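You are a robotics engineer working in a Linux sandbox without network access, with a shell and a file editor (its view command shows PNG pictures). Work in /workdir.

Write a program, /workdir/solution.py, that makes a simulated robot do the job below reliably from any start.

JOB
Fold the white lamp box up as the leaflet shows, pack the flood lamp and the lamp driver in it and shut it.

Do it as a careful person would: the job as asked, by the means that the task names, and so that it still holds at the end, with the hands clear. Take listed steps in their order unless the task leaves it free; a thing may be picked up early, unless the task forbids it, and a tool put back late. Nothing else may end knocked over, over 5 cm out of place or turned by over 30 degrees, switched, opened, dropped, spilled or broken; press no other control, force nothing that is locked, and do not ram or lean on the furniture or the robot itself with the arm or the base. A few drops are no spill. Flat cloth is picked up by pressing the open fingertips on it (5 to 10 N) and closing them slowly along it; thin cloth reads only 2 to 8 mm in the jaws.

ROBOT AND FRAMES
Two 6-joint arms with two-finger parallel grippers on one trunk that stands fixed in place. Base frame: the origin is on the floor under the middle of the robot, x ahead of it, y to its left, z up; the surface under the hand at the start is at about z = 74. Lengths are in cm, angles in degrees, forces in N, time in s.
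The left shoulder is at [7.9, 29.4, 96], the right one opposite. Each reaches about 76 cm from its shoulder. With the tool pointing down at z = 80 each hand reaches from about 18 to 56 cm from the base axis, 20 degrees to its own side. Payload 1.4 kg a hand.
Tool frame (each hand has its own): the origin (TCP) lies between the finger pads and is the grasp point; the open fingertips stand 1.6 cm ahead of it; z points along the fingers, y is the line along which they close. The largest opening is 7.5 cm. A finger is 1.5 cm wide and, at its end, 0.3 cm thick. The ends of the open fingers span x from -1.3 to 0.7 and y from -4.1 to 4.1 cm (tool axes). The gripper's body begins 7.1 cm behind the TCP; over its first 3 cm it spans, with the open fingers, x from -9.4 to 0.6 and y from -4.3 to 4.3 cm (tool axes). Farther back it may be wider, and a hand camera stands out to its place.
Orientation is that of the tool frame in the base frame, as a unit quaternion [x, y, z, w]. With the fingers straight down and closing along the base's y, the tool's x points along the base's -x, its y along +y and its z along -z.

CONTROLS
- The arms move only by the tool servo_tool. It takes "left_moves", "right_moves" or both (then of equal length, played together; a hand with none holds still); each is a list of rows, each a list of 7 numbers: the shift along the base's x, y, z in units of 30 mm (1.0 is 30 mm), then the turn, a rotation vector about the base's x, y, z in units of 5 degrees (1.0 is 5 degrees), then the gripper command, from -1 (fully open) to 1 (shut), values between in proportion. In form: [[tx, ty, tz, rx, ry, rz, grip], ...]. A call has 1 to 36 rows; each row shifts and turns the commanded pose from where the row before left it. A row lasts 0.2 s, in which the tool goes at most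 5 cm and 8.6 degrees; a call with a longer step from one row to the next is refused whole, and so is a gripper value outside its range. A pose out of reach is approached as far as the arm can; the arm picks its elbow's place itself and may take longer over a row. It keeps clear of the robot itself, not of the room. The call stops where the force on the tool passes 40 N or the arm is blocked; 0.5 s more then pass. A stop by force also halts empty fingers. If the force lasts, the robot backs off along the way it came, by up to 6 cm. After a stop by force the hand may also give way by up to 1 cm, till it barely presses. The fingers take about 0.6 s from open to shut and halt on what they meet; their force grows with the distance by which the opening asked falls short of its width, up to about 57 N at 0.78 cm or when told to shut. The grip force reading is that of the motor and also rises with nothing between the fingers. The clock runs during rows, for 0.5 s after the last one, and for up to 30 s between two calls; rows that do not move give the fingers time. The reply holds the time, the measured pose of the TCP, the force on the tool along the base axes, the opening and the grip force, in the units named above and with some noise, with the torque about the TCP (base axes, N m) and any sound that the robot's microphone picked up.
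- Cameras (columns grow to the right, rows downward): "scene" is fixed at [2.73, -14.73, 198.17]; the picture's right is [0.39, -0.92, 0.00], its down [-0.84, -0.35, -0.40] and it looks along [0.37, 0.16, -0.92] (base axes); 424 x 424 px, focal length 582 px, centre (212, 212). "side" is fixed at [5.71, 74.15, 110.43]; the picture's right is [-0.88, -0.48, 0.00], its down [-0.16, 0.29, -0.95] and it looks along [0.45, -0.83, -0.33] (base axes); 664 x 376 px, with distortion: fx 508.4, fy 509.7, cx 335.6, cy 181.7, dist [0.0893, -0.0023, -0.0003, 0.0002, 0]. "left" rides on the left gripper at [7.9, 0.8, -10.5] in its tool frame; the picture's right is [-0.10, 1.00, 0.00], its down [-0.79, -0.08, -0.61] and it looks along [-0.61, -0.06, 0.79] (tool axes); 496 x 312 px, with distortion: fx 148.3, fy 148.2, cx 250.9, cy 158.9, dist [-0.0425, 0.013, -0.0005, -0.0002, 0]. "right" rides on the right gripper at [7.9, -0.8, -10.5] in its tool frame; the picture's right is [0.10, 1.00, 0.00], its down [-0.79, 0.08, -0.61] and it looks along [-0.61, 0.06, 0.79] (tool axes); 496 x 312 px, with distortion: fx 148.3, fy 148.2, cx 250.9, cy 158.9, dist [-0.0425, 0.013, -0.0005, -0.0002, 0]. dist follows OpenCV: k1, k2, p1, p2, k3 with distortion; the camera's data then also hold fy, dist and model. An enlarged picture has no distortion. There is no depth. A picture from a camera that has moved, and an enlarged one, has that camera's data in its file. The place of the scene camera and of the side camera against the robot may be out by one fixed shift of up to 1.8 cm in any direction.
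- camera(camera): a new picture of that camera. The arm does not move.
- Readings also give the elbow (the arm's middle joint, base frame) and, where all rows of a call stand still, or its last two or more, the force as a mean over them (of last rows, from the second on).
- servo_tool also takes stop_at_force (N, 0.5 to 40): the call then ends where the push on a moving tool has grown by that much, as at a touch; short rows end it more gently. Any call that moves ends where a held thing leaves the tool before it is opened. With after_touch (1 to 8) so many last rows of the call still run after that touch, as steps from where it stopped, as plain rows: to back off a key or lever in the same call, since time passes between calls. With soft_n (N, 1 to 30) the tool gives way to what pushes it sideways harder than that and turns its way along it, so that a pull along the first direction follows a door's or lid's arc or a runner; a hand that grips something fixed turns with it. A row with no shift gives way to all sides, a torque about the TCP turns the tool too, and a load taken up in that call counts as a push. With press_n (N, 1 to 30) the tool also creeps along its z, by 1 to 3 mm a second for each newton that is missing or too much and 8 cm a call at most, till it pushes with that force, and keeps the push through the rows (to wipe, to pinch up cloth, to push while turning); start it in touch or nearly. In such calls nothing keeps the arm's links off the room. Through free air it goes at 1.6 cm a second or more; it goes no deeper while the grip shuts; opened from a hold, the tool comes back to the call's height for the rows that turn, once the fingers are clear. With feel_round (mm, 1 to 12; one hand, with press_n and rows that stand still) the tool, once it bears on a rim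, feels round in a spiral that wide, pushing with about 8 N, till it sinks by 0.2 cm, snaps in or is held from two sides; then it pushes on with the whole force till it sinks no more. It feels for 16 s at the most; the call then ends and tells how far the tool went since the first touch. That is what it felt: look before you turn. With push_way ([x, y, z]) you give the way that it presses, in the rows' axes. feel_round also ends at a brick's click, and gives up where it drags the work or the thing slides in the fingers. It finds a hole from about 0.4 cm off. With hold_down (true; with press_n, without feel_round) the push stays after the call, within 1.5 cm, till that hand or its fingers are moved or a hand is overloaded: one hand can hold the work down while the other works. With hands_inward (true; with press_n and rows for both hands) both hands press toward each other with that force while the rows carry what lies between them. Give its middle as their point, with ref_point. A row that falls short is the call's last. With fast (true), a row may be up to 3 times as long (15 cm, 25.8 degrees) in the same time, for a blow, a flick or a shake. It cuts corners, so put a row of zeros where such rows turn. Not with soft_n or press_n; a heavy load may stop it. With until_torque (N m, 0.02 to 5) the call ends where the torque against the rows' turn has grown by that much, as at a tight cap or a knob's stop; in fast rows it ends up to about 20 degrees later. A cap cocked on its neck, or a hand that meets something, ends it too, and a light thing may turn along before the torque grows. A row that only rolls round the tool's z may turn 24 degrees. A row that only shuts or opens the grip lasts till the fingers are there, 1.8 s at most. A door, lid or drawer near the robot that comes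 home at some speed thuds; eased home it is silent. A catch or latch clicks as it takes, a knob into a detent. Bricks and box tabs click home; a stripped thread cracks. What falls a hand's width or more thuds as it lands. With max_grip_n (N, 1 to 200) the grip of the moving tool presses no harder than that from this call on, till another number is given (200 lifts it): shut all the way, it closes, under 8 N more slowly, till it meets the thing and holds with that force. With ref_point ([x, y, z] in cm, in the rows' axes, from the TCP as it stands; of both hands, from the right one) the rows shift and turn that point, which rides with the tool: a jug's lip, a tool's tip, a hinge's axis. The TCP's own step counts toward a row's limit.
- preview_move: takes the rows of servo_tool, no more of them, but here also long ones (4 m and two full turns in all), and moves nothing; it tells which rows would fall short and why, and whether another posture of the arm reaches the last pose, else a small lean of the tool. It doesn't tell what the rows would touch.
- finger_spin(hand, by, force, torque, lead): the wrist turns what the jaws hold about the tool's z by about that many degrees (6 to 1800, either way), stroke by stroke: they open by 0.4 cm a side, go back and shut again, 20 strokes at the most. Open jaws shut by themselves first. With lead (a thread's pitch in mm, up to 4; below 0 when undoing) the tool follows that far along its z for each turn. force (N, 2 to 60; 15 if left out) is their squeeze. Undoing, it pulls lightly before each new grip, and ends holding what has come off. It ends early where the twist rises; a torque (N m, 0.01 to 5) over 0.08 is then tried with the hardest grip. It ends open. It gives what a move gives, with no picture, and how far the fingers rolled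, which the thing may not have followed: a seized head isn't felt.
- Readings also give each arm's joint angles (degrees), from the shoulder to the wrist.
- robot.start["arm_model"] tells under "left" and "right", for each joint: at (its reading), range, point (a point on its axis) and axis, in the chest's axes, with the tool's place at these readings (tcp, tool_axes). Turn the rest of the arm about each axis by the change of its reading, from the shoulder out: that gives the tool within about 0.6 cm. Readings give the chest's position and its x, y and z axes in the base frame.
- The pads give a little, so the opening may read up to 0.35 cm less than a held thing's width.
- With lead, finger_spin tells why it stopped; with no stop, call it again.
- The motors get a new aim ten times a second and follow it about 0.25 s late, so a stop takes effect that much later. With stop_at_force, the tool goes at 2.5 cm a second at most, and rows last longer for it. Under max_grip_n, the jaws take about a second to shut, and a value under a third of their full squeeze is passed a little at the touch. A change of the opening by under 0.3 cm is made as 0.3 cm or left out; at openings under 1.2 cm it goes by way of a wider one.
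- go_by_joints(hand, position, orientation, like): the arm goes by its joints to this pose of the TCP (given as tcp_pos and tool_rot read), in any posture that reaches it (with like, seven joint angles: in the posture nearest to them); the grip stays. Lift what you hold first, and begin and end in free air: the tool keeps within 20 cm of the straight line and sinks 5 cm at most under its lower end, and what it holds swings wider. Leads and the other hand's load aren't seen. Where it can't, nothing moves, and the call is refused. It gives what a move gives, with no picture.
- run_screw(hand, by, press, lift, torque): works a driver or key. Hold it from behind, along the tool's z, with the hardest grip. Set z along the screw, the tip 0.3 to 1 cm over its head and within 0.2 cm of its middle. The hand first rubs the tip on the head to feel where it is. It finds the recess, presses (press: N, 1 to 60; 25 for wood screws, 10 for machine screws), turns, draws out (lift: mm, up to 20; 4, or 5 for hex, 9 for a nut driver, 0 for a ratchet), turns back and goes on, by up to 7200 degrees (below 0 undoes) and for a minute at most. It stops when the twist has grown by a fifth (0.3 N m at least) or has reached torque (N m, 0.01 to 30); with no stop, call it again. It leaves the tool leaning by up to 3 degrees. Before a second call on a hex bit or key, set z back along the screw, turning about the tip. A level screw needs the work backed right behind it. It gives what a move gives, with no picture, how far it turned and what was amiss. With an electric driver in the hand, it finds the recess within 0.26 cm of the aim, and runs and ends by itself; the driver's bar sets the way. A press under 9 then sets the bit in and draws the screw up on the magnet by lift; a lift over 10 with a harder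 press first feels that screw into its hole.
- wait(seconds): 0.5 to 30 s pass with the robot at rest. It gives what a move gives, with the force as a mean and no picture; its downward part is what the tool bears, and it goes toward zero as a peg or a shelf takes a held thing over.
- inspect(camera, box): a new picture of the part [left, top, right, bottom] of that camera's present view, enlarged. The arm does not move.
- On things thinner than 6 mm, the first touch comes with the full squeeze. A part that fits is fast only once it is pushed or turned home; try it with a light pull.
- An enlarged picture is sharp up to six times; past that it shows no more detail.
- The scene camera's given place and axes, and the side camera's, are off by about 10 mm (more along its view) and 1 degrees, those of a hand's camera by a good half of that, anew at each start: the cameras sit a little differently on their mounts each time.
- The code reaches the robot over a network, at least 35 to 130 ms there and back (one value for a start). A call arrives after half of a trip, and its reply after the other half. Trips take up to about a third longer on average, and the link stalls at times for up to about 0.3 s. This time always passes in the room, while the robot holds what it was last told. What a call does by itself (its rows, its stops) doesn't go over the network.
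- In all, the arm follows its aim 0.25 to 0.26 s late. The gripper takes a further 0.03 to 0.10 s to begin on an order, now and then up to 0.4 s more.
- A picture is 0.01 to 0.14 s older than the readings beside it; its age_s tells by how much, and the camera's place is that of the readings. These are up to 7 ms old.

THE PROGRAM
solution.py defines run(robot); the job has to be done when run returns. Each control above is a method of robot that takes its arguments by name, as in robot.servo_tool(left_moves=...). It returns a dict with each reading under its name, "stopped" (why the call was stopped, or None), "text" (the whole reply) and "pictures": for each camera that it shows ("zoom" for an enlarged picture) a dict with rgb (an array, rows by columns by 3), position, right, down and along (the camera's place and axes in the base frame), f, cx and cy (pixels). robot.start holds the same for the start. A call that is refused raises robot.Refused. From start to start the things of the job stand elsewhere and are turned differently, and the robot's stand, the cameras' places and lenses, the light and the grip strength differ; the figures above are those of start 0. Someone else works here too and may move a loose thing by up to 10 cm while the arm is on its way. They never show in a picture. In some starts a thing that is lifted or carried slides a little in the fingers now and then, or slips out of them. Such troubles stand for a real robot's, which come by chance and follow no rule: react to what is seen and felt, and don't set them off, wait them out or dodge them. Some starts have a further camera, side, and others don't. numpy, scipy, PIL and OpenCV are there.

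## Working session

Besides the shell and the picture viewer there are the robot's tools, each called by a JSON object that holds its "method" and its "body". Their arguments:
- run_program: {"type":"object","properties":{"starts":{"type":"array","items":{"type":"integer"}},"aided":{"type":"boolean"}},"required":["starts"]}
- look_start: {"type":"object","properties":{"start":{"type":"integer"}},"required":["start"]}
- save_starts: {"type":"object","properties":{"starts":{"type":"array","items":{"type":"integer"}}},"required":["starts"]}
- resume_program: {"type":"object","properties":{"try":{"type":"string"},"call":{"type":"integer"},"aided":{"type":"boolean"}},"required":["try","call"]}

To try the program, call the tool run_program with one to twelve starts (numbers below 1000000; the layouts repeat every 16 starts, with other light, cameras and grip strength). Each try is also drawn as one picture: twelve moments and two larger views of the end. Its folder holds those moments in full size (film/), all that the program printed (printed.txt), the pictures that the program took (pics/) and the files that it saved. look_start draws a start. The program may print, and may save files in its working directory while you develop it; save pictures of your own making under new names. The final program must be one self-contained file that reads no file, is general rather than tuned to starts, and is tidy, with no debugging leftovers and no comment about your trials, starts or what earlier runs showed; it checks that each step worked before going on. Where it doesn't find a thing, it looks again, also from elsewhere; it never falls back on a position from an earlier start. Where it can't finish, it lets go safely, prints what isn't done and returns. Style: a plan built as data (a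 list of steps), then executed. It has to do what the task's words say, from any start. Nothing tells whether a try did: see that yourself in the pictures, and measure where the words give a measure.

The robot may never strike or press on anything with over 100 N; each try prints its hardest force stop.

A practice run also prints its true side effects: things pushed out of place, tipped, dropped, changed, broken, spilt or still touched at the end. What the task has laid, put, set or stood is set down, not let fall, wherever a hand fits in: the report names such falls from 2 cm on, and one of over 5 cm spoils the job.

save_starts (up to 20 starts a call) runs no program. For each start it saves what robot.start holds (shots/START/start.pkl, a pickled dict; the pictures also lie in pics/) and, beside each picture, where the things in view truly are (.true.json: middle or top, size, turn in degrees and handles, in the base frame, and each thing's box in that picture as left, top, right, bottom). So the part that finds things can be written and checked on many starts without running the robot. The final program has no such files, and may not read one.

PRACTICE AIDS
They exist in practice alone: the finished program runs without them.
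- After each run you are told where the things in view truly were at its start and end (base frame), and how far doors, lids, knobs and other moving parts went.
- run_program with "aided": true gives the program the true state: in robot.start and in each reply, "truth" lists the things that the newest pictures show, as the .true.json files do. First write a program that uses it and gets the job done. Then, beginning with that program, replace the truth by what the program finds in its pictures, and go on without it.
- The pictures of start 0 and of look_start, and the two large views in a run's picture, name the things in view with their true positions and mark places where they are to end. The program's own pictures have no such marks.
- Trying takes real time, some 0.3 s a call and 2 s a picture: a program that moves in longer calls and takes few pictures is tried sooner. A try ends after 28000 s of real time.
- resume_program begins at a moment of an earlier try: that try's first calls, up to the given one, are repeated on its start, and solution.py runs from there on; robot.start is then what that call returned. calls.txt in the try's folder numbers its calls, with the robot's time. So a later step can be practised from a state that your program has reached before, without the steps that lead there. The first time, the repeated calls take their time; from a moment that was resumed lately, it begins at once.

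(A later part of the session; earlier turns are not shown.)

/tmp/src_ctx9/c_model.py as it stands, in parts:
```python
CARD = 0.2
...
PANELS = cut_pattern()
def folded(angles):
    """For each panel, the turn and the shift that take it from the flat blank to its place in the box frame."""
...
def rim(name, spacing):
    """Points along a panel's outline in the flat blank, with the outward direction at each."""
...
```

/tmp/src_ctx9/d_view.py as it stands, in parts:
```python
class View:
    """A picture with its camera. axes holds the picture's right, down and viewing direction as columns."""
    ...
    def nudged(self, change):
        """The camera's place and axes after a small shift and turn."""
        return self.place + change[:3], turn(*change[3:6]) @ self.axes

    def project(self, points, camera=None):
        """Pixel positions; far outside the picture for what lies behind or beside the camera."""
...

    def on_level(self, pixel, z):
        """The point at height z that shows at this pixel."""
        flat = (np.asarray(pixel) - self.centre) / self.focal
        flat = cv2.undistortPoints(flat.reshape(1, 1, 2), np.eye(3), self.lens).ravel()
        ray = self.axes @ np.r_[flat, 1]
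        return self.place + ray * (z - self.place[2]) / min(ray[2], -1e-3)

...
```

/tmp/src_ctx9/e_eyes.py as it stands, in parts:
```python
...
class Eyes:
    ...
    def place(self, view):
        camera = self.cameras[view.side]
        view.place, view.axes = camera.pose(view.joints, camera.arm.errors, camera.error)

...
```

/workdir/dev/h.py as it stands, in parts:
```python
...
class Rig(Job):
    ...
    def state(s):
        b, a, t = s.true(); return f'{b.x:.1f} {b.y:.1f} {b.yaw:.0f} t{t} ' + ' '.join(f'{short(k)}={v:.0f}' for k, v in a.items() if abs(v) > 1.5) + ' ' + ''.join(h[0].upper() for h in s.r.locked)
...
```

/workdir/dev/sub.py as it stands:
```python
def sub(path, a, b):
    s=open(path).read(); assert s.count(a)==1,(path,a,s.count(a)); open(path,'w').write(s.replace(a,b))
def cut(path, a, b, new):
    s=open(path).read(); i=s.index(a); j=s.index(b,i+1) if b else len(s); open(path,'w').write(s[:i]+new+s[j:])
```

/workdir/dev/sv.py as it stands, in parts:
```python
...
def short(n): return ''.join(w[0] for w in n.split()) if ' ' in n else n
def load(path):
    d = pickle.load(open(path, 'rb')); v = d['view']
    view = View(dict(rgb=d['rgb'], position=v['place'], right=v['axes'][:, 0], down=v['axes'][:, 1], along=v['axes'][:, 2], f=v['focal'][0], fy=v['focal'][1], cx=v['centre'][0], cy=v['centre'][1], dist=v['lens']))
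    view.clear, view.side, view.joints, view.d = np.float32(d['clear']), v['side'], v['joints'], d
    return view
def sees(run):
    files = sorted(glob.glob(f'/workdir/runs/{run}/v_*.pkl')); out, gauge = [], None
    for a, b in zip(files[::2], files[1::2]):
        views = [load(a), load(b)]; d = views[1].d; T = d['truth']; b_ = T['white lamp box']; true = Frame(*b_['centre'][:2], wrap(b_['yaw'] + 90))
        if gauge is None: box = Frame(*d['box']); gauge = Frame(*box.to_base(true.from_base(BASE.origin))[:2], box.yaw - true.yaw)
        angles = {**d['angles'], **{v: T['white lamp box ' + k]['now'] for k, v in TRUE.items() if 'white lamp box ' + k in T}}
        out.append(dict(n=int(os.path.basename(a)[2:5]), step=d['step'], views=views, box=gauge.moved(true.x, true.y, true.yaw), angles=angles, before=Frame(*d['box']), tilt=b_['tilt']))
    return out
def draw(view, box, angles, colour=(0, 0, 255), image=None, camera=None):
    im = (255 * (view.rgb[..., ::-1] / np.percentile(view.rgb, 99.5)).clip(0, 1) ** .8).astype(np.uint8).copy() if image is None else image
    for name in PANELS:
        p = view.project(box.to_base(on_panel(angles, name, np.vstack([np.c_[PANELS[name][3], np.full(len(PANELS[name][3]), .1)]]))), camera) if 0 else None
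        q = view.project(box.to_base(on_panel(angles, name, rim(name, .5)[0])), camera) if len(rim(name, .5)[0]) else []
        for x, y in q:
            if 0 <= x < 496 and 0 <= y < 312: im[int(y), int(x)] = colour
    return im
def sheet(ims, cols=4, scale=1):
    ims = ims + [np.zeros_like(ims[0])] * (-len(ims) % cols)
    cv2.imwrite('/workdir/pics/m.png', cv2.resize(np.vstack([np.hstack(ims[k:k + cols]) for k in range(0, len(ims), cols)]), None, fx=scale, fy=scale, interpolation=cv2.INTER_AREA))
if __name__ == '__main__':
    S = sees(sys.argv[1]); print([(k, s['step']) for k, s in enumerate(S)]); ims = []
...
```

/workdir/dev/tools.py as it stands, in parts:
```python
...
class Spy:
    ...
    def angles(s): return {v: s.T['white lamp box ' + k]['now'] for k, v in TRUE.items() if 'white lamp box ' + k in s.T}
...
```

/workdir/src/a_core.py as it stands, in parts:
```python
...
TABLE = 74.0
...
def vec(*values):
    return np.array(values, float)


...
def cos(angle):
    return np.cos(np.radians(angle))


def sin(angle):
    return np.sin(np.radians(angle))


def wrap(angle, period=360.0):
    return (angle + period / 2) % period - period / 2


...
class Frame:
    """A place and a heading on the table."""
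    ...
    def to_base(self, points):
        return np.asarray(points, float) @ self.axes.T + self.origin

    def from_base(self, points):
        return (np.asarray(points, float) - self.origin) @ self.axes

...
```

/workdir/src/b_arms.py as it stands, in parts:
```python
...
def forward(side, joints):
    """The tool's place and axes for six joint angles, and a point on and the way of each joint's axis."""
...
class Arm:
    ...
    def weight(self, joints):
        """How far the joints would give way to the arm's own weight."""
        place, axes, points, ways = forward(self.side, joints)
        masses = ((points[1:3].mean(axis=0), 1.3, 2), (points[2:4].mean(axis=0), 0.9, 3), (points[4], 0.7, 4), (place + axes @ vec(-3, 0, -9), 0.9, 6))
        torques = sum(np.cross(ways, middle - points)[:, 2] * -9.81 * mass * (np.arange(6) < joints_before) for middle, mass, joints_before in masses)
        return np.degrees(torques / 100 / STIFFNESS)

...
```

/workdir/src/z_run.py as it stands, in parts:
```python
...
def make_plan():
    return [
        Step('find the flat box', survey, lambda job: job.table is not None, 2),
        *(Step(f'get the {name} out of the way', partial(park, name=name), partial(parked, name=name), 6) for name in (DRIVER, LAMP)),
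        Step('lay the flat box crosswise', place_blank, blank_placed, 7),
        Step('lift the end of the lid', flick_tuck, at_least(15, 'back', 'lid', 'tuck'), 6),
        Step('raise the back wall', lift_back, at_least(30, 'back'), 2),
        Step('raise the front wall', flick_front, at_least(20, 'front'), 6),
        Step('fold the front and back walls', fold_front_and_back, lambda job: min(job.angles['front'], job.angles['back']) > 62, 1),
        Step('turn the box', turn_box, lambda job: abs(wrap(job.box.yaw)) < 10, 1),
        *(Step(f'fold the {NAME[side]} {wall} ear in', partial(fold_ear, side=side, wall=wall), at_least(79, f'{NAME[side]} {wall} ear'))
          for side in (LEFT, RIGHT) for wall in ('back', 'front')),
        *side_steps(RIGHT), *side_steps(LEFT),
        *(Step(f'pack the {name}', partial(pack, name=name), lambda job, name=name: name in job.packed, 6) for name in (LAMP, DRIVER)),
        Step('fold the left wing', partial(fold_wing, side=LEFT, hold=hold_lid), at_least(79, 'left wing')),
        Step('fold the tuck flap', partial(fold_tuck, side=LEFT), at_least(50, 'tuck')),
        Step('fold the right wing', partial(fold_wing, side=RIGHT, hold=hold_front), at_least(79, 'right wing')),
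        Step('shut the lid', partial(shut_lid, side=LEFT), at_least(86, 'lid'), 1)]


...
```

View /workdir/pics/m.png

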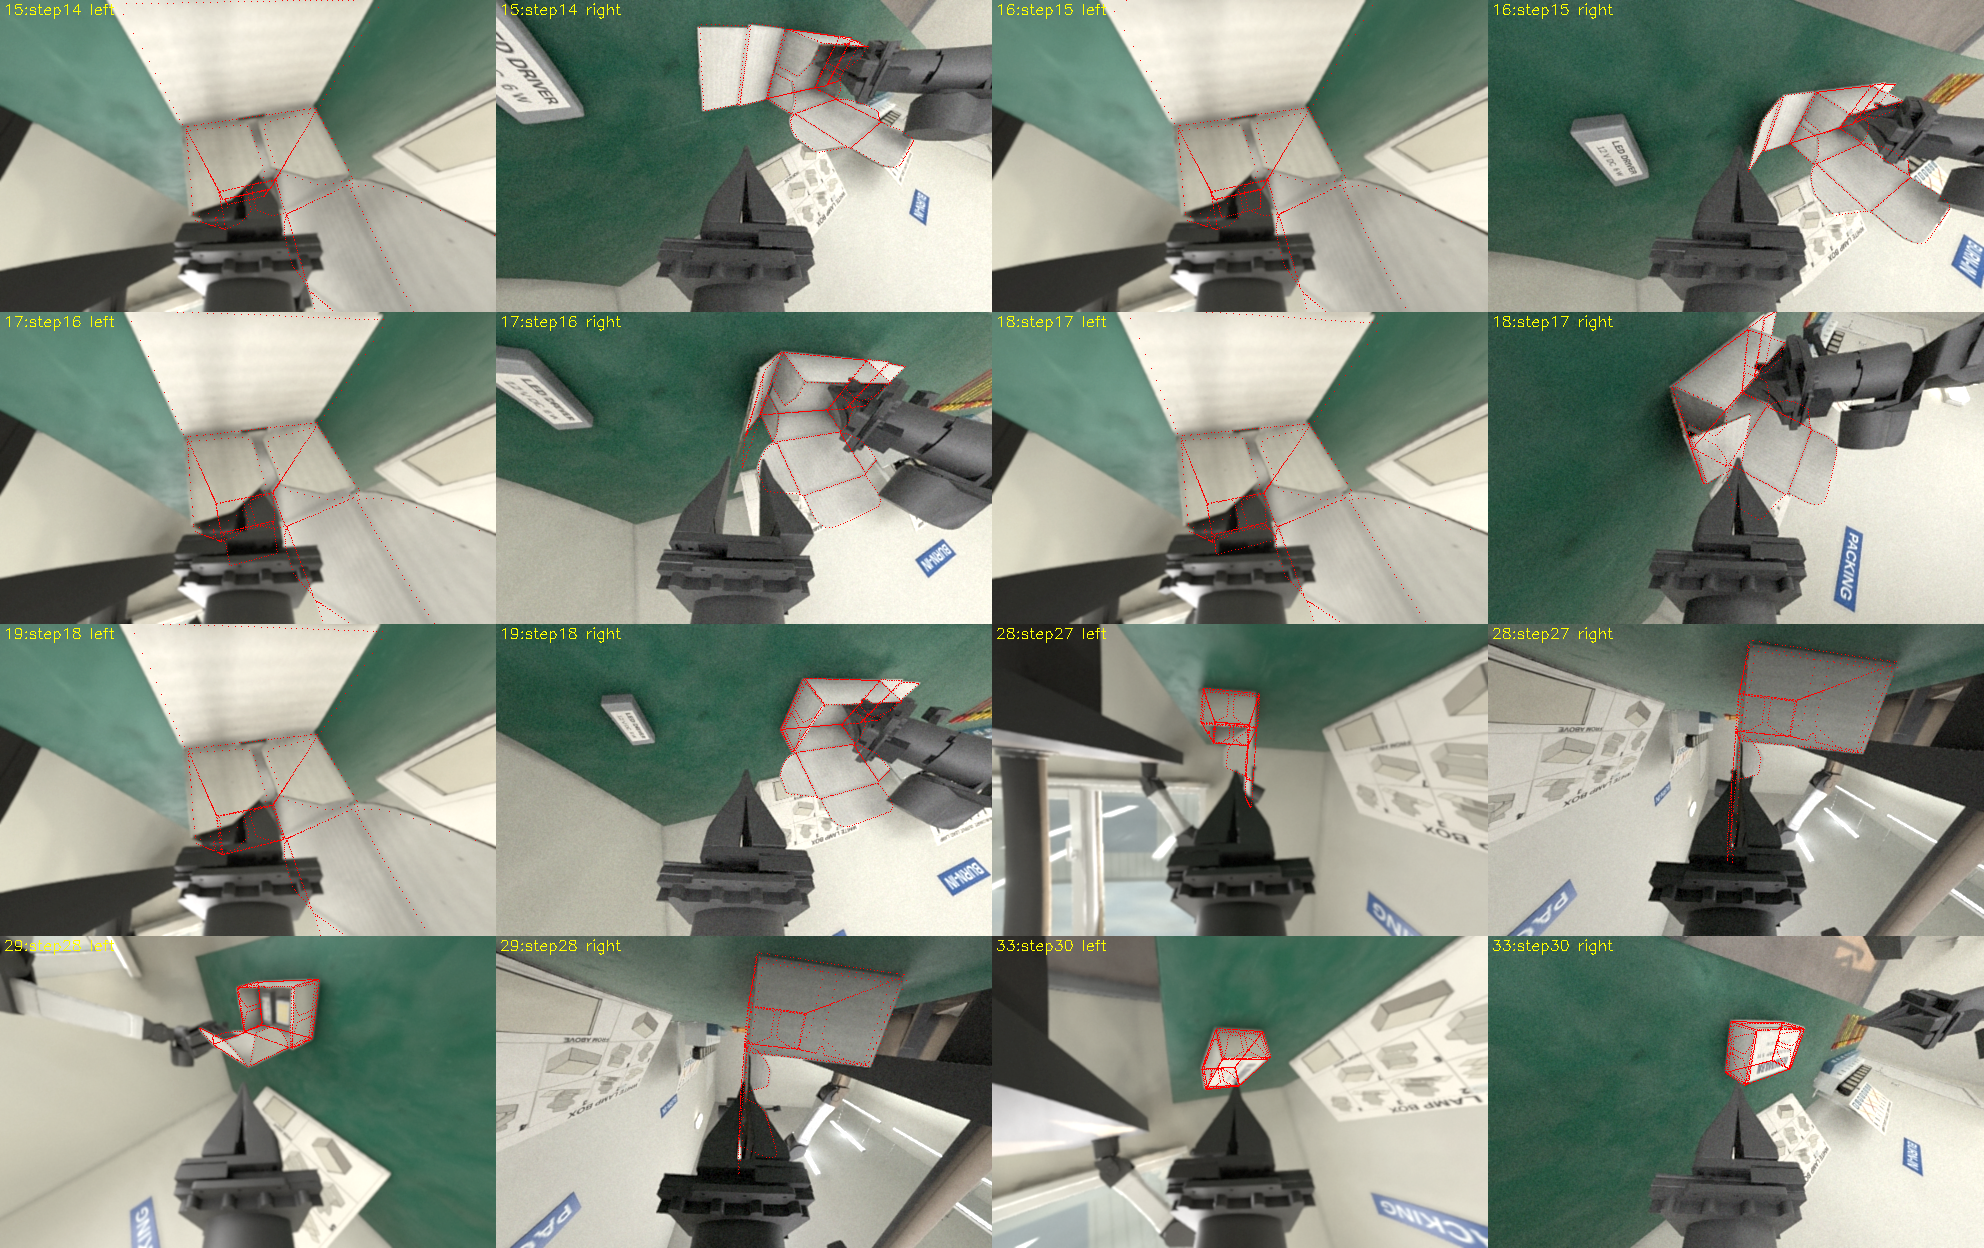

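```bash
cd /workdir && ls runs/045_start14/pics | grep -v "left\|right" | head; python - <<'EOF'
import glob, cv2, json
for f in sorted(glob.glob('/workdir/runs/04[45]*/pics/*zoom*.png'))[:3]: print(f, cv2.imread(f).shape, open(f[:-4]+'.json').read())
EOF
cat > src/e_track.py <<'EOF'
NAMES = list(PANELS)
CREASES = NAMES[1:]
SPACING, TURNS = 0.4, 12


def panel_rims():
    """Points along all cut edges and creases of the flat blank: place, direction, panel, and whether on that panel's crease."""
    rows = []
    for index, name in enumerate(NAMES):
        for point, way in zip(*rim(name, SPACING)):
            beyond = [other for other in NAMES if other != name
                      and cv2.pointPolygonTest(np.float32(PANELS[other][3]), tuple(map(float, (point + 0.08 * way)[:2])), False) > 0]
            if not any(PANELS[other][0] == name for other in beyond):
                rows.append((point, np.cross([0, 0, 1], way), index, PANELS[name][0] in beyond))
    return tuple(map(np.array, zip(*rows)))


def panel_map():
    """For each square millimetre of the flat blank, the number of its panel."""
    numbers = np.full((600, 600), -1, np.int16)
    for index, name in enumerate(NAMES):
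        cv2.fillPoly(numbers, [np.int32(np.round(np.array(PANELS[name][3])[:, ::-1] * 10 + 300))], index)
    return numbers


RIM, ALONG_RIM, RIM_PANEL, ON_CREASE = panel_rims()
PANEL_MAP = panel_map()
BORDER, BORDER_PANEL = map(np.concatenate, zip(*(
    ([(*(a + (b - a) * share), CARD / 2) for a, b in zip(outline, np.roll(outline, -1, axis=0)) for share in (0, 1 / 3, 2 / 3)], [index] * 3 * len(outline))
    for index, outline in enumerate(np.array(panel[3]) for panel in PANELS.values()))))


class Shape:
    """The box in the base frame, for a state: x, y, heading and the angles of all creases."""

    def __init__(self, state):
        box, places = Frame(*state[:3]), folded(dict(zip(CREASES, state[3:])))
        self.axes = box.axes @ np.array([places[name][0] for name in NAMES])
        self.shifts = box.to_base([places[name][1] for name in NAMES])
        self.points = self.placed(RIM, RIM_PANEL)
        self.sharp = ~ON_CREASE | (np.abs(np.r_[0, state[3:]][RIM_PANEL]) > 25)

    def placed(self, points, panels):
        return np.einsum('nij,nj->ni', self.axes[panels], points) + self.shifts[panels]

    def visible(self, eye):
        """Which rim points no other panel hides."""
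        local = (np.vstack([eye, self.points])[None] - self.shifts[:, None]) @ self.axes - [0, 0, CARD / 2]
        rays = local[:, 1:] - local[:, :1]
        share = -local[:, :1, 2] / (rays[..., 2] + 1e-9)
        panel, point = np.nonzero((share > 0) & (share < 1 - 0.45 / np.linalg.norm(self.points - eye, axis=1)))
        cells = np.clip((local[panel, 0, :2] + share[panel, point, None] * rays[panel, point, :2]) * 10 + 300.5, 0, 599).astype(int)
        seen = self.sharp.copy()
        seen[point[(PANEL_MAP[cells[:, 0], cells[:, 1]] == panel) & (panel != RIM_PANEL[point])]] = False
        return seen


def edge_filters():
    y, x = np.mgrid[-8:9, -8:9]
    for angle in np.arange(TURNS) * 180 / TURNS:
        along, across = x * cos(angle) + y * sin(angle), y * cos(angle) - x * sin(angle)
        kernel = across * np.exp(-0.5 * (along / 3) ** 2 - 0.5 * across ** 2)
        yield np.float32(2 * kernel / np.abs(kernel).sum())


class Evidence:
    """What a picture says about the box: its straight edges in each direction, and where something white hides the table."""

    def __init__(self, view, table):
        self.view, self.nudge = view, np.zeros(6)
        white = np.percentile(view.light, 97)
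        shade = np.log(view.light + 0.2 * white)
        steps = np.array([np.abs(cv2.filter2D(shade, -1, kernel)) for kernel in edge_filters()])
        steps = np.maximum(steps - 0.6 * steps.max(axis=0), 0) * 2.5
        faint = max(0.03, 5 * np.median(steps.max(axis=0)[view.light > 0.5 * white]))
        self.edges = np.log1p((steps / faint) ** 2).clip(0, 6).astype(np.float32)
        self.near_edge = np.array([cv2.GaussianBlur(cv2.dilate(np.minimum(layer / 1.4, 1), np.ones((3, 3))), (0, 0), 0.8) for layer in self.edges])
        on_table = np.zeros(view.light.shape, np.uint8)
        for contour in cv2.findContours(np.uint8(table.room > 1.5), cv2.RETR_EXTERNAL, cv2.CHAIN_APPROX_NONE)[0]:
            cv2.fillPoly(on_table, [np.int32(view.project(table.grid[contour[:, 0, 1], contour[:, 0, 0]]))], 1)
        self.hiding = ((view.green < 0.07) * (view.light > 0.35 * white) * on_table - (view.green > 0.14).astype(np.float32)) * view.clear

    def trace(self, shape):
        """The visible rim points: their numbers, pixels, direction in the picture, apparent length in cm and pixels to a cm."""
        camera = self.view.nudged(self.nudge)
        index = np.flatnonzero(shape.visible(camera[0]))
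        pixels = self.view.project(shape.points[index], camera)
        inside = self.view.read(self.view.clear, np.vstack([pixels, [0, 0]]))[:-1] > 0.99
        index, pixels = index[inside], pixels[inside]
        ways = self.view.project(shape.placed(RIM[index] + 0.1 * ALONG_RIM[index], RIM_PANEL[index]), camera) - pixels
        rays = shape.points[index] - camera[0]
        scale = self.view.focal[0] / np.linalg.norm(rays, axis=1)
        facing = np.abs(np.sum(shape.axes[RIM_PANEL[index], :, 2] * rays, axis=1)) / np.linalg.norm(rays, axis=1)
        length = SPACING * np.minimum(np.linalg.norm(ways, axis=1) * 10 / scale, 1) * np.minimum(0.5 + 4 * facing, 1)
        return index, pixels, np.degrees(np.arctan2(ways[:, 1], ways[:, 0])), length, scale

    @staticmethod
    def read(layers, pixels, directions):
        layer = np.round(directions * TURNS / 180).astype(int) % TURNS
        return layers[layer, np.clip(pixels[..., 1].astype(int), 0, layers.shape[1] - 1), np.clip(pixels[..., 0].astype(int), 0, layers.shape[2] - 1)]

    def silhouette(self, shape):
        border = np.int32((self.view.project(shape.placed(BORDER, BORDER_PANEL), self.view.nudged(self.nudge)) - 0.5) * 16)
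        covered = np.zeros(self.hiding.shape, np.uint8)
        for index in range(len(NAMES)):
            cv2.fillPoly(covered, [border[BORDER_PANEL == index]], 1, shift=4)
        return covered

    def score(self, shape):
        """How well the shape agrees with the picture, in cm of edge."""
        _, pixels, directions, length, _ = self.trace(shape)
        edges = length @ (self.read(self.near_edge, pixels, directions) - 0.35)
        return edges + cv2.sumElems(cv2.bitwise_and(self.hiding, self.hiding, mask=self.silhouette(shape)))[0] / self.scale ** 2

    def matches(self, shape, reach):
        """For each visible rim point with an edge within reach (cm): its number, that edge's pixel, its normal and its weight."""
        index, pixels, directions, length, scale = self.trace(shape)
        normals, shares = np.c_[-sin(directions), cos(directions)], np.linspace(-1, 1, 31)
        line = pixels[:, None] + normals[:, None] * (np.maximum(reach * scale, 2.5)[:, None] * shares)[..., None]
        edges = self.read(self.edges, line, directions[:, None])
        best = np.argmax(edges * (1 - 0.6 * np.abs(shares)), axis=1)
        rows = np.arange(len(index))
        near = edges ** 4 * (np.linalg.norm(line - line[rows, best, None], axis=2) < 1.6) + 1e-9
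        targets = np.sum(line * near[..., None], axis=1) / near.sum(axis=1)[:, None]
        found = edges[rows, best] > 0.7
        return index[found], targets[found], (normals / np.hypot(0.6, 0.12 * scale)[:, None])[found], length[found] / 2.5


class Fit:
    """Fits the state of the box to some pictures."""

    def __init__(self, views, table, expected, spread):
        self.pictures = [Evidence(view, table) for view in views]
        self.expected, self.spread, self.state = expected, spread, expected.copy()
        for picture in self.pictures:
            picture.scale = picture.view.focal[0] / min(np.linalg.norm(picture.view.place - Frame(*expected[:3]).origin) ** 2 / 25, 25)

    def score(self, state):
        shape = Shape(state)
        return sum(picture.score(shape) for picture in self.pictures) - np.sum(np.log1p(((state - self.expected) / self.spread) ** 2))

    def choose(self, changes):
        best = max(changes, key=lambda change: self.score(self.state + change))
        self.state = self.state + best
        return best.any()

    def shift(self, sizes):
        """Moves and turns the whole box, in ever smaller steps."""
        for size in sizes:
            steps = np.eye(len(self.state))[:3] * vec(size, size, 4 * size)[:, None]
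            for _ in range(8):
                if not self.choose([0 * steps[0], *steps, *-steps]):
                    break

    def scan(self, name, angles):
        number = 3 + CREASES.index(name)
        self.choose(np.outer(np.r_[0, angles - self.state[number]], np.eye(len(self.state))[number]))

    def refine(self, reaches):
        """Least squares on the distances between rims and edges, with the cameras allowed to be a little off."""
        start, count = self.state.copy(), len(self.state)
        middle = np.r_[np.where(np.abs(start - self.expected) < 2 * self.spread, self.expected, start), np.zeros(6 * len(self.pictures))]
        spread = np.r_[self.spread, np.tile(CAMERA_SPREAD, len(self.pictures))]
        for reach in reaches:
            shape = Shape(self.state)
            matches = [picture.matches(shape, reach) for picture in self.pictures]

            def misfit(values):
                points = Shape(values[:count]).points
                return np.concatenate([np.sum((picture.view.project(points[index], picture.view.nudged(nudge)) - targets) * normals, axis=1)
                                       for picture, nudge, (index, targets, normals, _) in zip(self.pictures, values[count:].reshape(-1, 6), matches)])
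            values = np.r_[self.state, np.ravel([picture.nudge for picture in self.pictures])]
            errors, lengths = misfit(values), np.concatenate([match[3] for match in matches])
            slopes = np.array([misfit(values + 0.01 * step) - errors for step in np.diag(spread)]).T * 100
            change, off = np.zeros(len(values)), (values - middle) / spread
            for _ in range(6):
                weights = lengths / (1 + ((errors + slopes @ change) / max(1.2, 3 * reach)) ** 2)
                change = -np.linalg.solve(slopes.T * weights @ slopes + np.eye(len(values)), slopes.T * weights @ errors + off)
            values += change * spread
            self.state = values[:count]
            for picture, nudge in zip(self.pictures, values[count:].reshape(-1, 6)):
                picture.nudge = nudge

    def stray(self):
        """The share of the silhouette that lies on bare table."""
        shape = Shape(self.state)
        inside = np.concatenate([picture.hiding[cv2.erode(picture.silhouette(shape), np.ones((3, 3))) > 0] for picture in self.pictures])
        return (np.sum(inside < 0) + 1) / (np.sum(inside != 0) + 1)


CAMERA_SPREAD = vec(0.25, 0.25, 0.25, 0.5, 0.5, 0.5)
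EOF
cat > dev/tk.py <<'EOF'
"""python dev/tk.py [RUN[:k,k]] : the tracker on saved pictures, from the last true state and the usual outcome"""
exec(open('/workdir/dev/sv.py').read().split("if __name__")[0])
cv2.setNumThreads(1)
def ear(s, w): return {f'{s} {w} ear': 90}
USUAL = {4: {'tuck': 36}, 5: {'back': 43, 'tuck': 8}, 6: {'front': 35}, 7: {'front': 82, 'back': 88, **{f'{s} {w} ear': -14 for s in ('left', 'right') for w in ('front', 'back')}},
         9: ear('left', 'back'), 10: ear('left', 'front'), 11: ear('right', 'back'), 12: ear('right', 'front'), 27: {'left wing': 86}, 28: {'tuck': 65}, 29: {'right wing': 86}, 30: {'lid': 91, 'tuck': 88}}
for k, s in ((13, 'right'), (19, 'left')):
    USUAL.update({k: {'front': 89}, k + 1: {'back': 91}, k + 2: {f'{s} inner': 32}, k + 3: {f'{s} outer': 43, f'{s} inner': 16}, k + 4: {f'{s} top': 52, f'{s} inner': 40, f'{s} outer': 49}, k + 5: {f'{s} outer': 89.6, f'{s} top': 90, f'{s} inner': 89}})
def table_of(run):
    class U(pickle.Unpickler):
        def persistent_load(s, k): return None if k in ('robot', 'none') else globals()[k]
    return U(open(sorted(glob.glob(f'/workdir/runs/{run}/cp_*.pkl'))[0], 'rb')).load()[0].table
def vector(box, angles): return np.r_[box.x, box.y, box.yaw, [angles[n] for n in CREASES]]
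exec(open('/workdir/dev/tk_algo.py').read())
def one(a):
    run, ks = a; S, table, out = sees(run), table_of(run), []
    for k, s in enumerate(S):
        if ks and k not in ks: continue
        last = S[k - 1]['angles'] if k else dict.fromkeys(CREASES, 0.0); true = vector(s['box'], s['angles'])
        changed = k and (k + 1 == len(S) or S[k + 1]['step'] != s['step'] or max(abs(s['angles'][n] - last[n]) for n in USUAL.get(s['step'], ['lid'])) > 12)
        usual = USUAL.get(s['step'], {}) if changed else {}
        t = time.process_time(); fit = track(s['views'], table, s['before'], last, usual); err = fit.state - true; err[2] = wrap(err[2])
        for side in ('left', 'right'): i = 3 + CREASES.index(side + ' top'); err[i + 1] += err[i]; err[i] = 0
        out.append((run, k, s['step'], err, true, fit.stray(), time.process_time() - t, [draw(v, Frame(*fit.state[:3]), dict(zip(CREASES, fit.state[3:])), camera=v.nudged(p.nudge)) for v, p in zip(s['views'], fit.pictures)] if ks else None))
    return out
if __name__ == '__main__':
    from multiprocessing import Pool
    jobs = [(a.split(':')[0], [int(k) for k in a.split(':')[1].split(',')] if ':' in a else None) for a in sys.argv[1:]] or [(f'045_start{n}', None) for n in (1, 2, 4, 7, 14)]
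    with Pool(2) as p: R = sum(p.map(one, jobs, 1), [])
    for run, k, step, err, true, stray, t, ims in R:
        bad = {short(n): f'{true[3 + i]:.0f}{err[3 + i]:+.0f}' for i, n in enumerate(CREASES) if abs(err[3 + i]) > 6}
        if bad or ims or np.hypot(*err[:2]) > .7 or abs(err[2]) > 2.5 or stray > .05: print(run[4:], k, 'step', step, err[:3], bad, f'stray {stray:.2f}')
    E = np.array([r[3] for r in R]); print(len(R), 'rms', np.sqrt((E[:, :3] ** 2).mean(0)).round(2), np.sqrt((E[:, 3:] ** 2).mean(0)), f'{np.mean([r[6] for r in R]):.1f}s')
    if R[0][7]: sheet(sum((r[7] for r in R), []))
EOF
cat > dev/tk_algo.py <<'EOF'
def track(views, table, box, angles, usual):
    expected = vector(box, {**angles, **usual})
    spread = np.r_[.6, .6, 2, [2 if 'top' in n else 10 if n in usual else 4 for n in CREASES]]
    fit = Fit(views, table, expected, spread)
    fit.shift((2, 1, .5))
    for reaches in ((1, .6), (.5, .3)):
        for n in CREASES:
            if 'top' not in n and (n in usual or n in ('front', 'back') and expected[3 + CREASES.index(n)] > 30): fit.scan(n, np.arange(-30 * ('ear' in n), 125, 5))
        fit.refine(reaches)
    return fit
EOF
export OMP_NUM_THREADS=1; time python dev/tk.py 045_start1 045_start14
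```

```text
000_scene.json
000_scene.png
000_side.json
000_side.png
020_zoom.json
020_zoom.png
034_zoom.json
034_zoom.png
249_zoom.json
249_zoom.png
/workdir/runs/044_start0/pics/260_zoom.png (424, 424, 3) {"position": [2.73, -14.73, 198.17], "right": [0.3873, -0.922, 0.0], "down": [-0.8448, -0.3549, -0.4006], "along": [0.3693, 0.1551, -0.9163], "f": 949.9, "cx": 200.6, "cy": 134.5, "age_s": 0.031}
/workdir/runs/044_start0/pics/262_zoom.png (377, 664, 3) {"position": [5.71, 74.15, 110.43], "right": [-0.8782, -0.4784, 0.0], "down": [-0.1561, 0.2865, -0.9453], "along": [0.4522, -0.8301, -0.3262], "f": 1166.7, "cx": 276.6, "cy": 141.0, "age_s": 0.037}
/workdir/runs/045_start1/pics/020_zoom.png (312, 496, 3) {"position": [48.56, -24.71, 90.96], "right": [0.8293, 0.5564, -0.0506], "down": [0.3104, -0.3837, 0.8697], "along": [0.4645, -0.7371, -0.4909], "f": 447.0, "cx": 241.1, "cy": 350.2, "age_s": 0.028}
start1 19 step 18 [-0.2  0.1  0.3] {'ri': '86+8'} stray 0.00
start1 20 step 21 [-0.2 -0.1  0.2] {'ri': '86+9'} stray 0.00
start1 22 step 22 [-0.2 -0.2 -1. ] {'ri': '86+8'} stray 0.00
start1 23 step 23 [-0.2 -0.1 -0.3] {'lbe': '90+10', 'ri': '86+9'} stray 0.00
start1 24 step 24 [-0.3 -0.1 -0.1] {'li': '89+7'} stray 0.00
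start1 25 step 25 [-0.2  0.1  0.2] {'li': '89-12'} stray 0.00
start1 26 step 26 [-0.1  0.1 -0.1] {'li': '89-16', 'ri': '86-10'} stray 0.00
start1 27 step 27 [-0.1  0.1 -0.2] {'back': '90-65'} stray 0.08
start1 28 step 27 [-0.3  0.2  0.8] {'back': '90-69', 'front': '91-26'} stray 0.05
start1 29 step 28 [-0.1  0.2 -0.1] {'back': '90-66', 'ri': '86-8'} stray 0.07
start1 30 step 29 [-0.2 -0.2  0.1] {'ri': '87+9'} stray 0.00
start1 31 step 29 [-0.2 -0.2  0. ] {'rw': '148-62', 'ro': '90+7', 'ri': '87+9'} stray 0.00
start1 32 step 30 [-0.3  0.1  0.8] {'rw': '80+68', 'ri': '87+8'} stray 0.00
start1 33 step 30 [-0.5  0.  -0.2] {'rw': '89-15'} stray 0.00
start14 14 step 13 [-0.7 -0.2  0.1] {'lid': '-0-7'} stray 0.00
start14 19 step 18 [-0.6 -0.1 -0.5] {'ri': '84+7'} stray 0.00
start14 23 step 23 [-0.3 -0.3 -0.6] {'lbe': '90+6'} stray 0.00
start14 24 step 24 [-0.3 -0.3 -1.1] {'li': '88+8'} stray 0.00
start14 26 step 26 [-0.5 -0.1 -0.8] {'ri': '85-11'} stray 0.00
start14 27 step 27 [  0.8 -12.8  19.3] {'front': '89-15'} stray 0.04
start14 28 step 27 [-0.7  0.8 -0.7] {'back': '90-65'} stray 0.09
start14 29 step 28 [-0.4  0.4 -0.6] {'back': '90-59', 'ri': '85-10'} stray 0.06
start14 30 step 29 [-0.5 -0.4 -0.2] {'ri': '85-6'} stray 0.01
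start14 31 step 29 [-0.4 -0.5 -1.1] {'li': '89+8', 'rw': '101-14', 'ri': '85+7'} stray 0.00
start14 32 step 30 [-0.3 -0.  -0.8] {'rw': '56+45', 'ri': '85+7'} stray 0.00
start14 33 step 30 [-0.3 -0.2 -0.8] {'ri': '85+6'} stray 0.00
68 rms [0.3 1.6 2.4] [17.6  3.8  1.3  1.4  2.1  1.9  1.1  1.9  0.   3.2  2.1  2.2 12.7  2.1  0.   4.2] 1.3s
real	0m47.132s
user	1m27.948s
sys	0m1.119s
```

```bash
cd /workdir && cat > /tmp/p.py <<'EOF'
exec(open('dev/sub.py').read())
cut('src/d_view.py', '    def on_level', '    @staticmethod', '''    def on_level(self, pixels, z):
        """The points at height z that show at these pixels."""
        flat = cv2.undistortPoints(((pixels - self.centre) / self.focal).reshape(-1, 1, 2), np.eye(3), self.lens)
        rays = np.insert(flat.reshape(pixels.shape), 2, 1, axis=-1) @ self.axes.T
        return self.place + rays * (z - self.place[2]) / np.minimum(rays[..., 2:], -1e-3)

''')
cut('src/e_track.py', "        on_table = np.zeros", "        self.hiding", '''        height, width = view.light.shape
        ground = view.on_level(np.dstack(np.meshgrid(np.arange(2.0, width, 4), np.arange(2.0, height, 4))), TABLE)
        on_table = cv2.resize(View.read(table.room, table.cells(ground) + 0.5), (width, height)) > 1.5
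''')
sub('src/e_track.py', "((view.green < 0.07) * (view.light > 0.35 * white) * on_table - (view.green > 0.14).astype(np.float32))", "(np.float32((view.green < 0.07) & (view.light > 0.35 * white) & on_table) - (view.green > 0.14))")
sub('dev/tk.py', "fit = track(s['views'], table,", "views = [v for v in s['views'] if BOTH or s['step'] < 8 or np.linalg.norm(s['box'].from_base(forward(v.side, v.joints)[0])[:2]) > 10] or s['views']; s['views'] = views; fit = track(s['views'], table,")
sub('dev/tk.py', "def ear(s, w)", "BOTH = int(os.environ.get('BOTH', 0))\ndef ear(s, w)")
sub('dev/tk_algo.py', "    fit = Fit(", "    for s in ('left', 'right'):\n        if angles[s + ' outer'] > 85:\n            for n in ('front', 'back', s + ' outer', s + ' top', s + ' inner', s + ' front ear', s + ' back ear'): spread[3 + CREASES.index(n)] = .3\n    fit = Fit(")
sub('dev/tk_algo.py', "if 'top' not in n and", "if spread[3 + CREASES.index(n)] > 2 and")
EOF
python /tmp/p.py; export OMP_NUM_THREADS=1; time python dev/tk.py; BOTH=1 python dev/tk.py
```

```text
start1 19 step 18 [-0.1 -0.1  0.2] {'ri': '86+8'} stray 0.00
start1 23 step 23 [0.1 0.2 0.5] {'lbe': '90+9'} stray 0.00
start1 24 step 24 [-0.1  0.1  0.5] {'li': '89+7'} stray 0.00
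start1 28 step 27 [-0.4  0.6  0.6] {} stray 0.00
start1 31 step 29 [ 0.  -0.2 -0.3] {'rw': '148-63'} stray 0.00
start1 32 step 30 [-0.3  0.2  0.8] {'rw': '80+68'} stray 0.00
start1 33 step 30 [-0.5  0.  -0.1] {'rw': '89-15'} stray 0.00
start2 19 step 18 [-0.4  0.   1.5] {'ri': '91+7'} stray 0.00
start2 23 step 23 [-0.   0.2  1.6] {'lbe': '90+8'} stray 0.00
start2 24 step 24 [-0.2  0.1  1.5] {'li': '90+7'} stray 0.00
start2 28 step 27 [-0.2  1.1  0.9] {} stray 0.00
start2 29 step 28 [-0.6  0.7  1.1] {} stray 0.00
start2 31 step 29 [-0.3 -0.6 -0. ] {'rw': '149-66'} stray 0.00
start2 32 step 30 [-0.3  0.1  1. ] {'rw': '81+68'} stray 0.00
start4 6 step 7 [-0.4  0.3  0.9] {'front': '82+10', 'rfe': '-11-6'} stray 0.00
start4 9 step 9 [-0.6  0.3 -0.2] {} stray 0.00
start4 10 step 10 [-0.6  0.5  0. ] {} stray 0.00
start4 20 step 18 [-0.2  0.1 -0.6] {'ri': '88+7'} stray 0.00
start4 25 step 23 [-0.6  0.5  0.4] {'lbe': '89+7'} stray 0.00
start4 26 step 24 [-0.4  0.3  0. ] {'li': '84+7'} stray 0.00
start4 29 step 27 [-0.6  0.7 -0.2] {} stray 0.00
start4 30 step 27 [-0.6  1.   1.4] {} stray 0.00
start4 31 step 28 [-0.9  0.7  0.7] {} stray 0.00
start4 33 step 29 [-0.4 -0.4 -1.1] {'rw': '150-65'} stray 0.00
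start4 34 step 30 [-0.5  0.1 -0.4] {'rw': '82+68'} stray 0.00
start4 35 step 30 [-0.8 -0.  -0.3] {'rw': '89-13'} stray 0.00
start7 20 step 18 [ 0.1 -0.2 -0.2] {'ri': '102+7'} stray 0.00
start14 9 step 10 [-0.7  0.2 -1.2] {} stray 0.00
start14 19 step 18 [-0.2 -0.1 -0.8] {'ri': '84+7'} stray 0.00
start14 23 step 23 [-0.4  0.2 -0.3] {'lbe': '90+6'} stray 0.00
start14 24 step 24 [-0.5  0.1 -1.1] {'li': '88+8'} stray 0.00
start14 28 step 27 [-0.3  0.5  2.6] {'lw': '92-20'} stray 0.00
start14 30 step 29 [-0.3 -0.7  0.2] {} stray 0.00
start14 31 step 29 [-0.1 -0.5 -1.3] {'rw': '101-20'} stray 0.00
start14 32 step 30 [-0.3  0.1 -0.8] {'rw': '56+45'} stray 0.00
159 rms [0.3 0.3 0.8] [ 0.8  1.2  1.1  1.2  1.3  1.4  2.   1.3  0.   1.5  1.3  1.7 13.6  1.1  0.   1.6] 0.8s
start1 19 step 18 [-0.2  0.1  0.3] {'ri': '86+8'} stray 0.00
start1 23 step 23 [-0.1 -0.2 -0.3] {'lbe': '90+9'} stray 0.00
start1 24 step 24 [-0.3 -0.1  0. ] {'li': '89+7'} stray 0.00
start1 31 step 29 [-0.2 -0.2  0.2] {'rw': '148-63'} stray 0.00
start1 32 step 30 [-0.3  0.2  0.8] {'rw': '80+68'} stray 0.00
start1 33 step 30 [-0.5  0.  -0.1] {'rw': '89-15'} stray 0.00
start2 19 step 18 [-0.3  0.1  1.4] {'ri': '91+7'} stray 0.00
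start2 23 step 23 [-0.2 -0.1  1.2] {'lbe': '90+8'} stray 0.00
start2 24 step 24 [-0.3 -0.1  1.3] {'li': '90+7'} stray 0.00
start2 31 step 29 [-0.3 -0.2  0.9] {'rw': '149-66'} stray 0.00
start2 32 step 30 [-0.3  0.1  1. ] {'rw': '81+68'} stray 0.00
start4 6 step 7 [-0.4  0.3  0.9] {'front': '82+10', 'rfe': '-11-6'} stray 0.00
start4 15 step 13 [-0.9  0.2  0.9] {} stray 0.00
start4 17 step 15 [-0.7  0.1  0.6] {} stray 0.00
start4 18 step 16 [-0.7  0.3  0.3] {} stray 0.00
start4 19 step 17 [-0.8  0.2  0.1] {} stray 0.00
start4 20 step 18 [-0.8  0.3 -0. ] {'ri': '88+7'} stray 0.00
start4 22 step 21 [-0.7  0.1 -0.4] {} stray 0.00
start4 23 step 21 [-0.7  0.1 -0.3] {} stray 0.00
start4 25 step 23 [-0.8  0.2  0.1] {'lbe': '89+7'} stray 0.00
start4 26 step 24 [-0.7  0.  -0.4] {'li': '84+7'} stray 0.00
start4 33 step 29 [-0.7 -0.1 -0.3] {'rw': '150-65'} stray 0.00
start4 34 step 30 [-0.5  0.1 -0.4] {'rw': '82+68'} stray 0.00
start4 35 step 30 [-0.8 -0.  -0.3] {'rw': '89-13'} stray 0.00
start7 20 step 18 [-0.2  0.1  0.1] {'ri': '102+7'} stray 0.00
start14 14 step 13 [-0.7 -0.2  0.1] {'lid': '-0-7'} stray 0.00
start14 19 step 18 [-0.6 -0.1 -0.5] {'ri': '84+7'} stray 0.00
start14 23 step 23 [-0.2 -0.3 -0.4] {'lbe': '90+7'} stray 0.00
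start14 24 step 24 [-0.3 -0.2 -1. ] {'li': '88+8'} stray 0.00
start14 28 step 27 [-0.3  0.5  2.6] {'lw': '92-20'} stray 0.00
start14 31 step 29 [-0.5 -0.4 -1.1] {'rw': '101-15'} stray 0.00
start14 32 step 30 [-0.3  0.1 -0.8] {'rw': '56+45'} stray 0.00
159 rms [0.4 0.2 0.8] [ 0.6  1.2  1.3  1.2  1.6  1.4  2.   1.3  0.   1.5  1.2  1.5 13.5  1.1  0.   1.7] 1.1s
real	1m9.563s
user	2m0.988s
sys	0m1.169s
```

```bash
cd /workdir && cat > dev/steps.py <<'EOF'
"""python dev/steps.py RUN first last: per step, what changed (truth), for all starts of a run"""
import sys, re, glob
lo, hi = (int(sys.argv[2]), int(sys.argv[3])) if len(sys.argv) > 3 else (0, 99)
for path in sorted(glob.glob(f'/workdir/runs/{sys.argv[1]}*/log.txt'), key=lambda p: int(re.findall(r'start(\d+)', p)[0])):
    out, last, now, box, lastbox, step = [], {}, {}, None, None, None
    def flush():
        global last, lastbox
        if step is not None:
            ch = ' '.join(f'{k}{now.get(k, 0)}' for k in {**last, **now} if abs(now.get(k, 0) - last.get(k, 0)) > 3)
            moved = box and (not lastbox or max(abs(a - b) for a, b in zip(box[:2], lastbox[:2])) > .5 or abs(box[2] - lastbox[2]) > 2)
            if lo <= step <= hi: out.append(f'[{step}] {ch}' + (' @%.1f,%.1f,%.0f' % tuple(box) if moved else ''))
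            last = {k: now.get(k, 0) if abs(now.get(k, 0) - last.get(k, 0)) > 3 else last.get(k, 0) for k in {**last, **now}}
            if moved: lastbox = box
    end = ''
    for l in open(path):
        m = re.search(r'box (\S+) (\S+) (\S+) t\S+ (.*)', l)
        if m and ' DO ' not in l: box = [float(v) for v in m.groups()[:3]]; now = {k: int(v) for k, v in re.findall(r'(\w+)=(-?\d+)', m[4])}
        m = re.search(r' DO (\d+)', l)
        if m: flush(); step = int(m[1])
        if 'FAILED' in l or 'CRASH' in l or 'ALL DONE' in l: end = ' '.join(l.split(' box ')[0].split())[:110]
    flush(); print(re.findall(r'start(\d+)', path)[0] + ':', *out, '|', end)
EOF
python dev/steps.py 045 3 24 | cut -c1-1100; grep -h "TEXT" runs/045_start*/log.txt | sed 's/^[0-9:s]* *//; s/[0-9.]\+/N/g' | sort | uniq -c | sort -rn | cut -c1-220
```

```text
1: [3]  @41.7,-3.5,79 [3]  @39.3,-3.7,86 [4] tuck36 [5] tuck4 back43 [6] front38 [7] back93 front76 lfe-13 lbe-14 rfe-13 rbe-14 @39.3,-4.5,85 [8] back88 front86 @39.7,0.6,3 [9] back73 lbe97 [10] front73 lfe96 [11] back67 rbe86 [12] rfe94 [13] front92 [14] back92 [15] ri33 [16] back86 ri20 ro46 [17] rfe89 ri46 ro50 rt57 @39.3,0.5,0 [18] ri86 ro90 rt93 [21] li28 [22] li16 lo46 [23] lfe91 lbe90 li42 lo50 lt58 [24] li89 lo90 lt91 | 275:508s ALL DONE
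2: [3]  @34.1,-3.0,88 [4] tuck32 [5] tuck4 back43 [6] front36 [7] back92 lfe-11 front77 lbe-12 rfe-11 rbe-13 @34.3,-3.9,83 [8] back87 front89 @40.2,0.5,3 [9] back70 front85 lbe97 [10] lfe93 front72 [11] rbe85 [12] rfe91 [13] front90 [14] back92 [15] ri34 [16] back87 ri18 ro46 [17] ri45 ro50 rt58 [18] rbe89 ri91 ro90 rt88 [21] li31 [22] li17 lo38 @39.4,0.4,3 [23] lfe88 lbe90 li42 lo50 lt58 [24] li90 lo90 lt89 | 265:490s FAILED 30 shut the lid it did not come off
4: [3]  @38.0,-0.8,122 [3]  @36.2,1.3,122 [3]  @33.2,-0.8,121 [3]  @31.9,1.7,124 [3]  @30.7,3.8,127 [3]  @29.7,5.5,129 [3]  @34.1,-3.2,95 [4] tuck11 [4] tuck38 [5] tuck4 back43 [6] front35 [7] back90 front82 lfe-11 lbe-10 rfe-11 rbe-10 @34.3,-4.8,94 [8] back86 front88 @41.0,0.5,2 [9] back66 lbe97 [10] front72 lfe87 [11] rbe88 [12] rfe89 [13] front90 [14] back90 [15] ri30 [16] back83 ri18 ro47 [17] ri45 ro51 rt52 [18] back88 ri88 ro90 rt91 [21] li5 [21] li37 lo4 [22] li18 lo47 @40.3,0.9,3 [23] lbe89 lt52 li46 [24] lt95 li84 lo90 | 319:610s ALL DONE
5: | 15:12s FAILED 1 get the lamp driver out of the way the lamp driver is out of reach
7: [3]  @40.7,6.7,-124 [3]  @34.4,2.5,-89 [4] tuck6 @34.5,3.1,-90 [4] tuck37 [5] tuck4 back44 [6] front30 [7] back92 front77 lfe-4 lbe-13 rfe-4 rbe-13 @34.3,3.8,-90 [8] back87 front87 @41.6,-1.9,-5 [9] back70 lbe96 [10] front71 lfe88 [11] rbe86 [12] rfe92 [13] front89 [14] back92 [15] ri25 @41.5,-1.3,-6 [16] back83 ri16 ro40 @40.8,-1.3,-9 [17] ri42 ro49 rt50 [18] ri102 ro90 rt77 | 183:346s FAILED 18 roll the right side over and lock it it did not come off
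10: | 31:24s FAILED 1 get the lamp driver out of the way the lamp driver is not to be seen
13: | 31:23s FAILED 1 get the lamp driver out of the way the lamp driver is not to be seen
14: [3]  @33.8,3.0,-90 [4] tuck34 [5] tuck4 back44 [6] front37 [7] back93 front75 lfe-11 lbe-14 rfe-11 rbe-14 @33.8,4.1,-89 [8] back88 front88 @40.1,-0.4,-4 [9] back72 front83 lbe98 [10] front72 lfe88 [11] back67 rbe84 [12] rfe93 [13] front90 [14] back92 [15] ri29 [16] back83 ri16 ro46 @39.6,-0.1,-7 [17] ri45 rt53 [18] back88 rfe89 rbe89 ri84 ro90 rt95 [21] tuck0 li32 [22] li19 lo45 [23] lbe90 li45 lo50 lt58 [24] li88 lo90 lt91 @39.3,0.2,-4 | 279:510s FAILED 30 shut the lid it did not come off
      8 TEXT heard: click
      4 TEXT stopped in row N (right hand): the held thing left the tool; the commanded pose is now the measured one
      2 TEXT stopped in row N (left hand): the held thing left the tool; the commanded pose is now the measured one
      2 TEXT right hand out of reach, approached as far as the arm can: row N (row N: the arm would meet the robot's body; short by N cm and N degrees)
```

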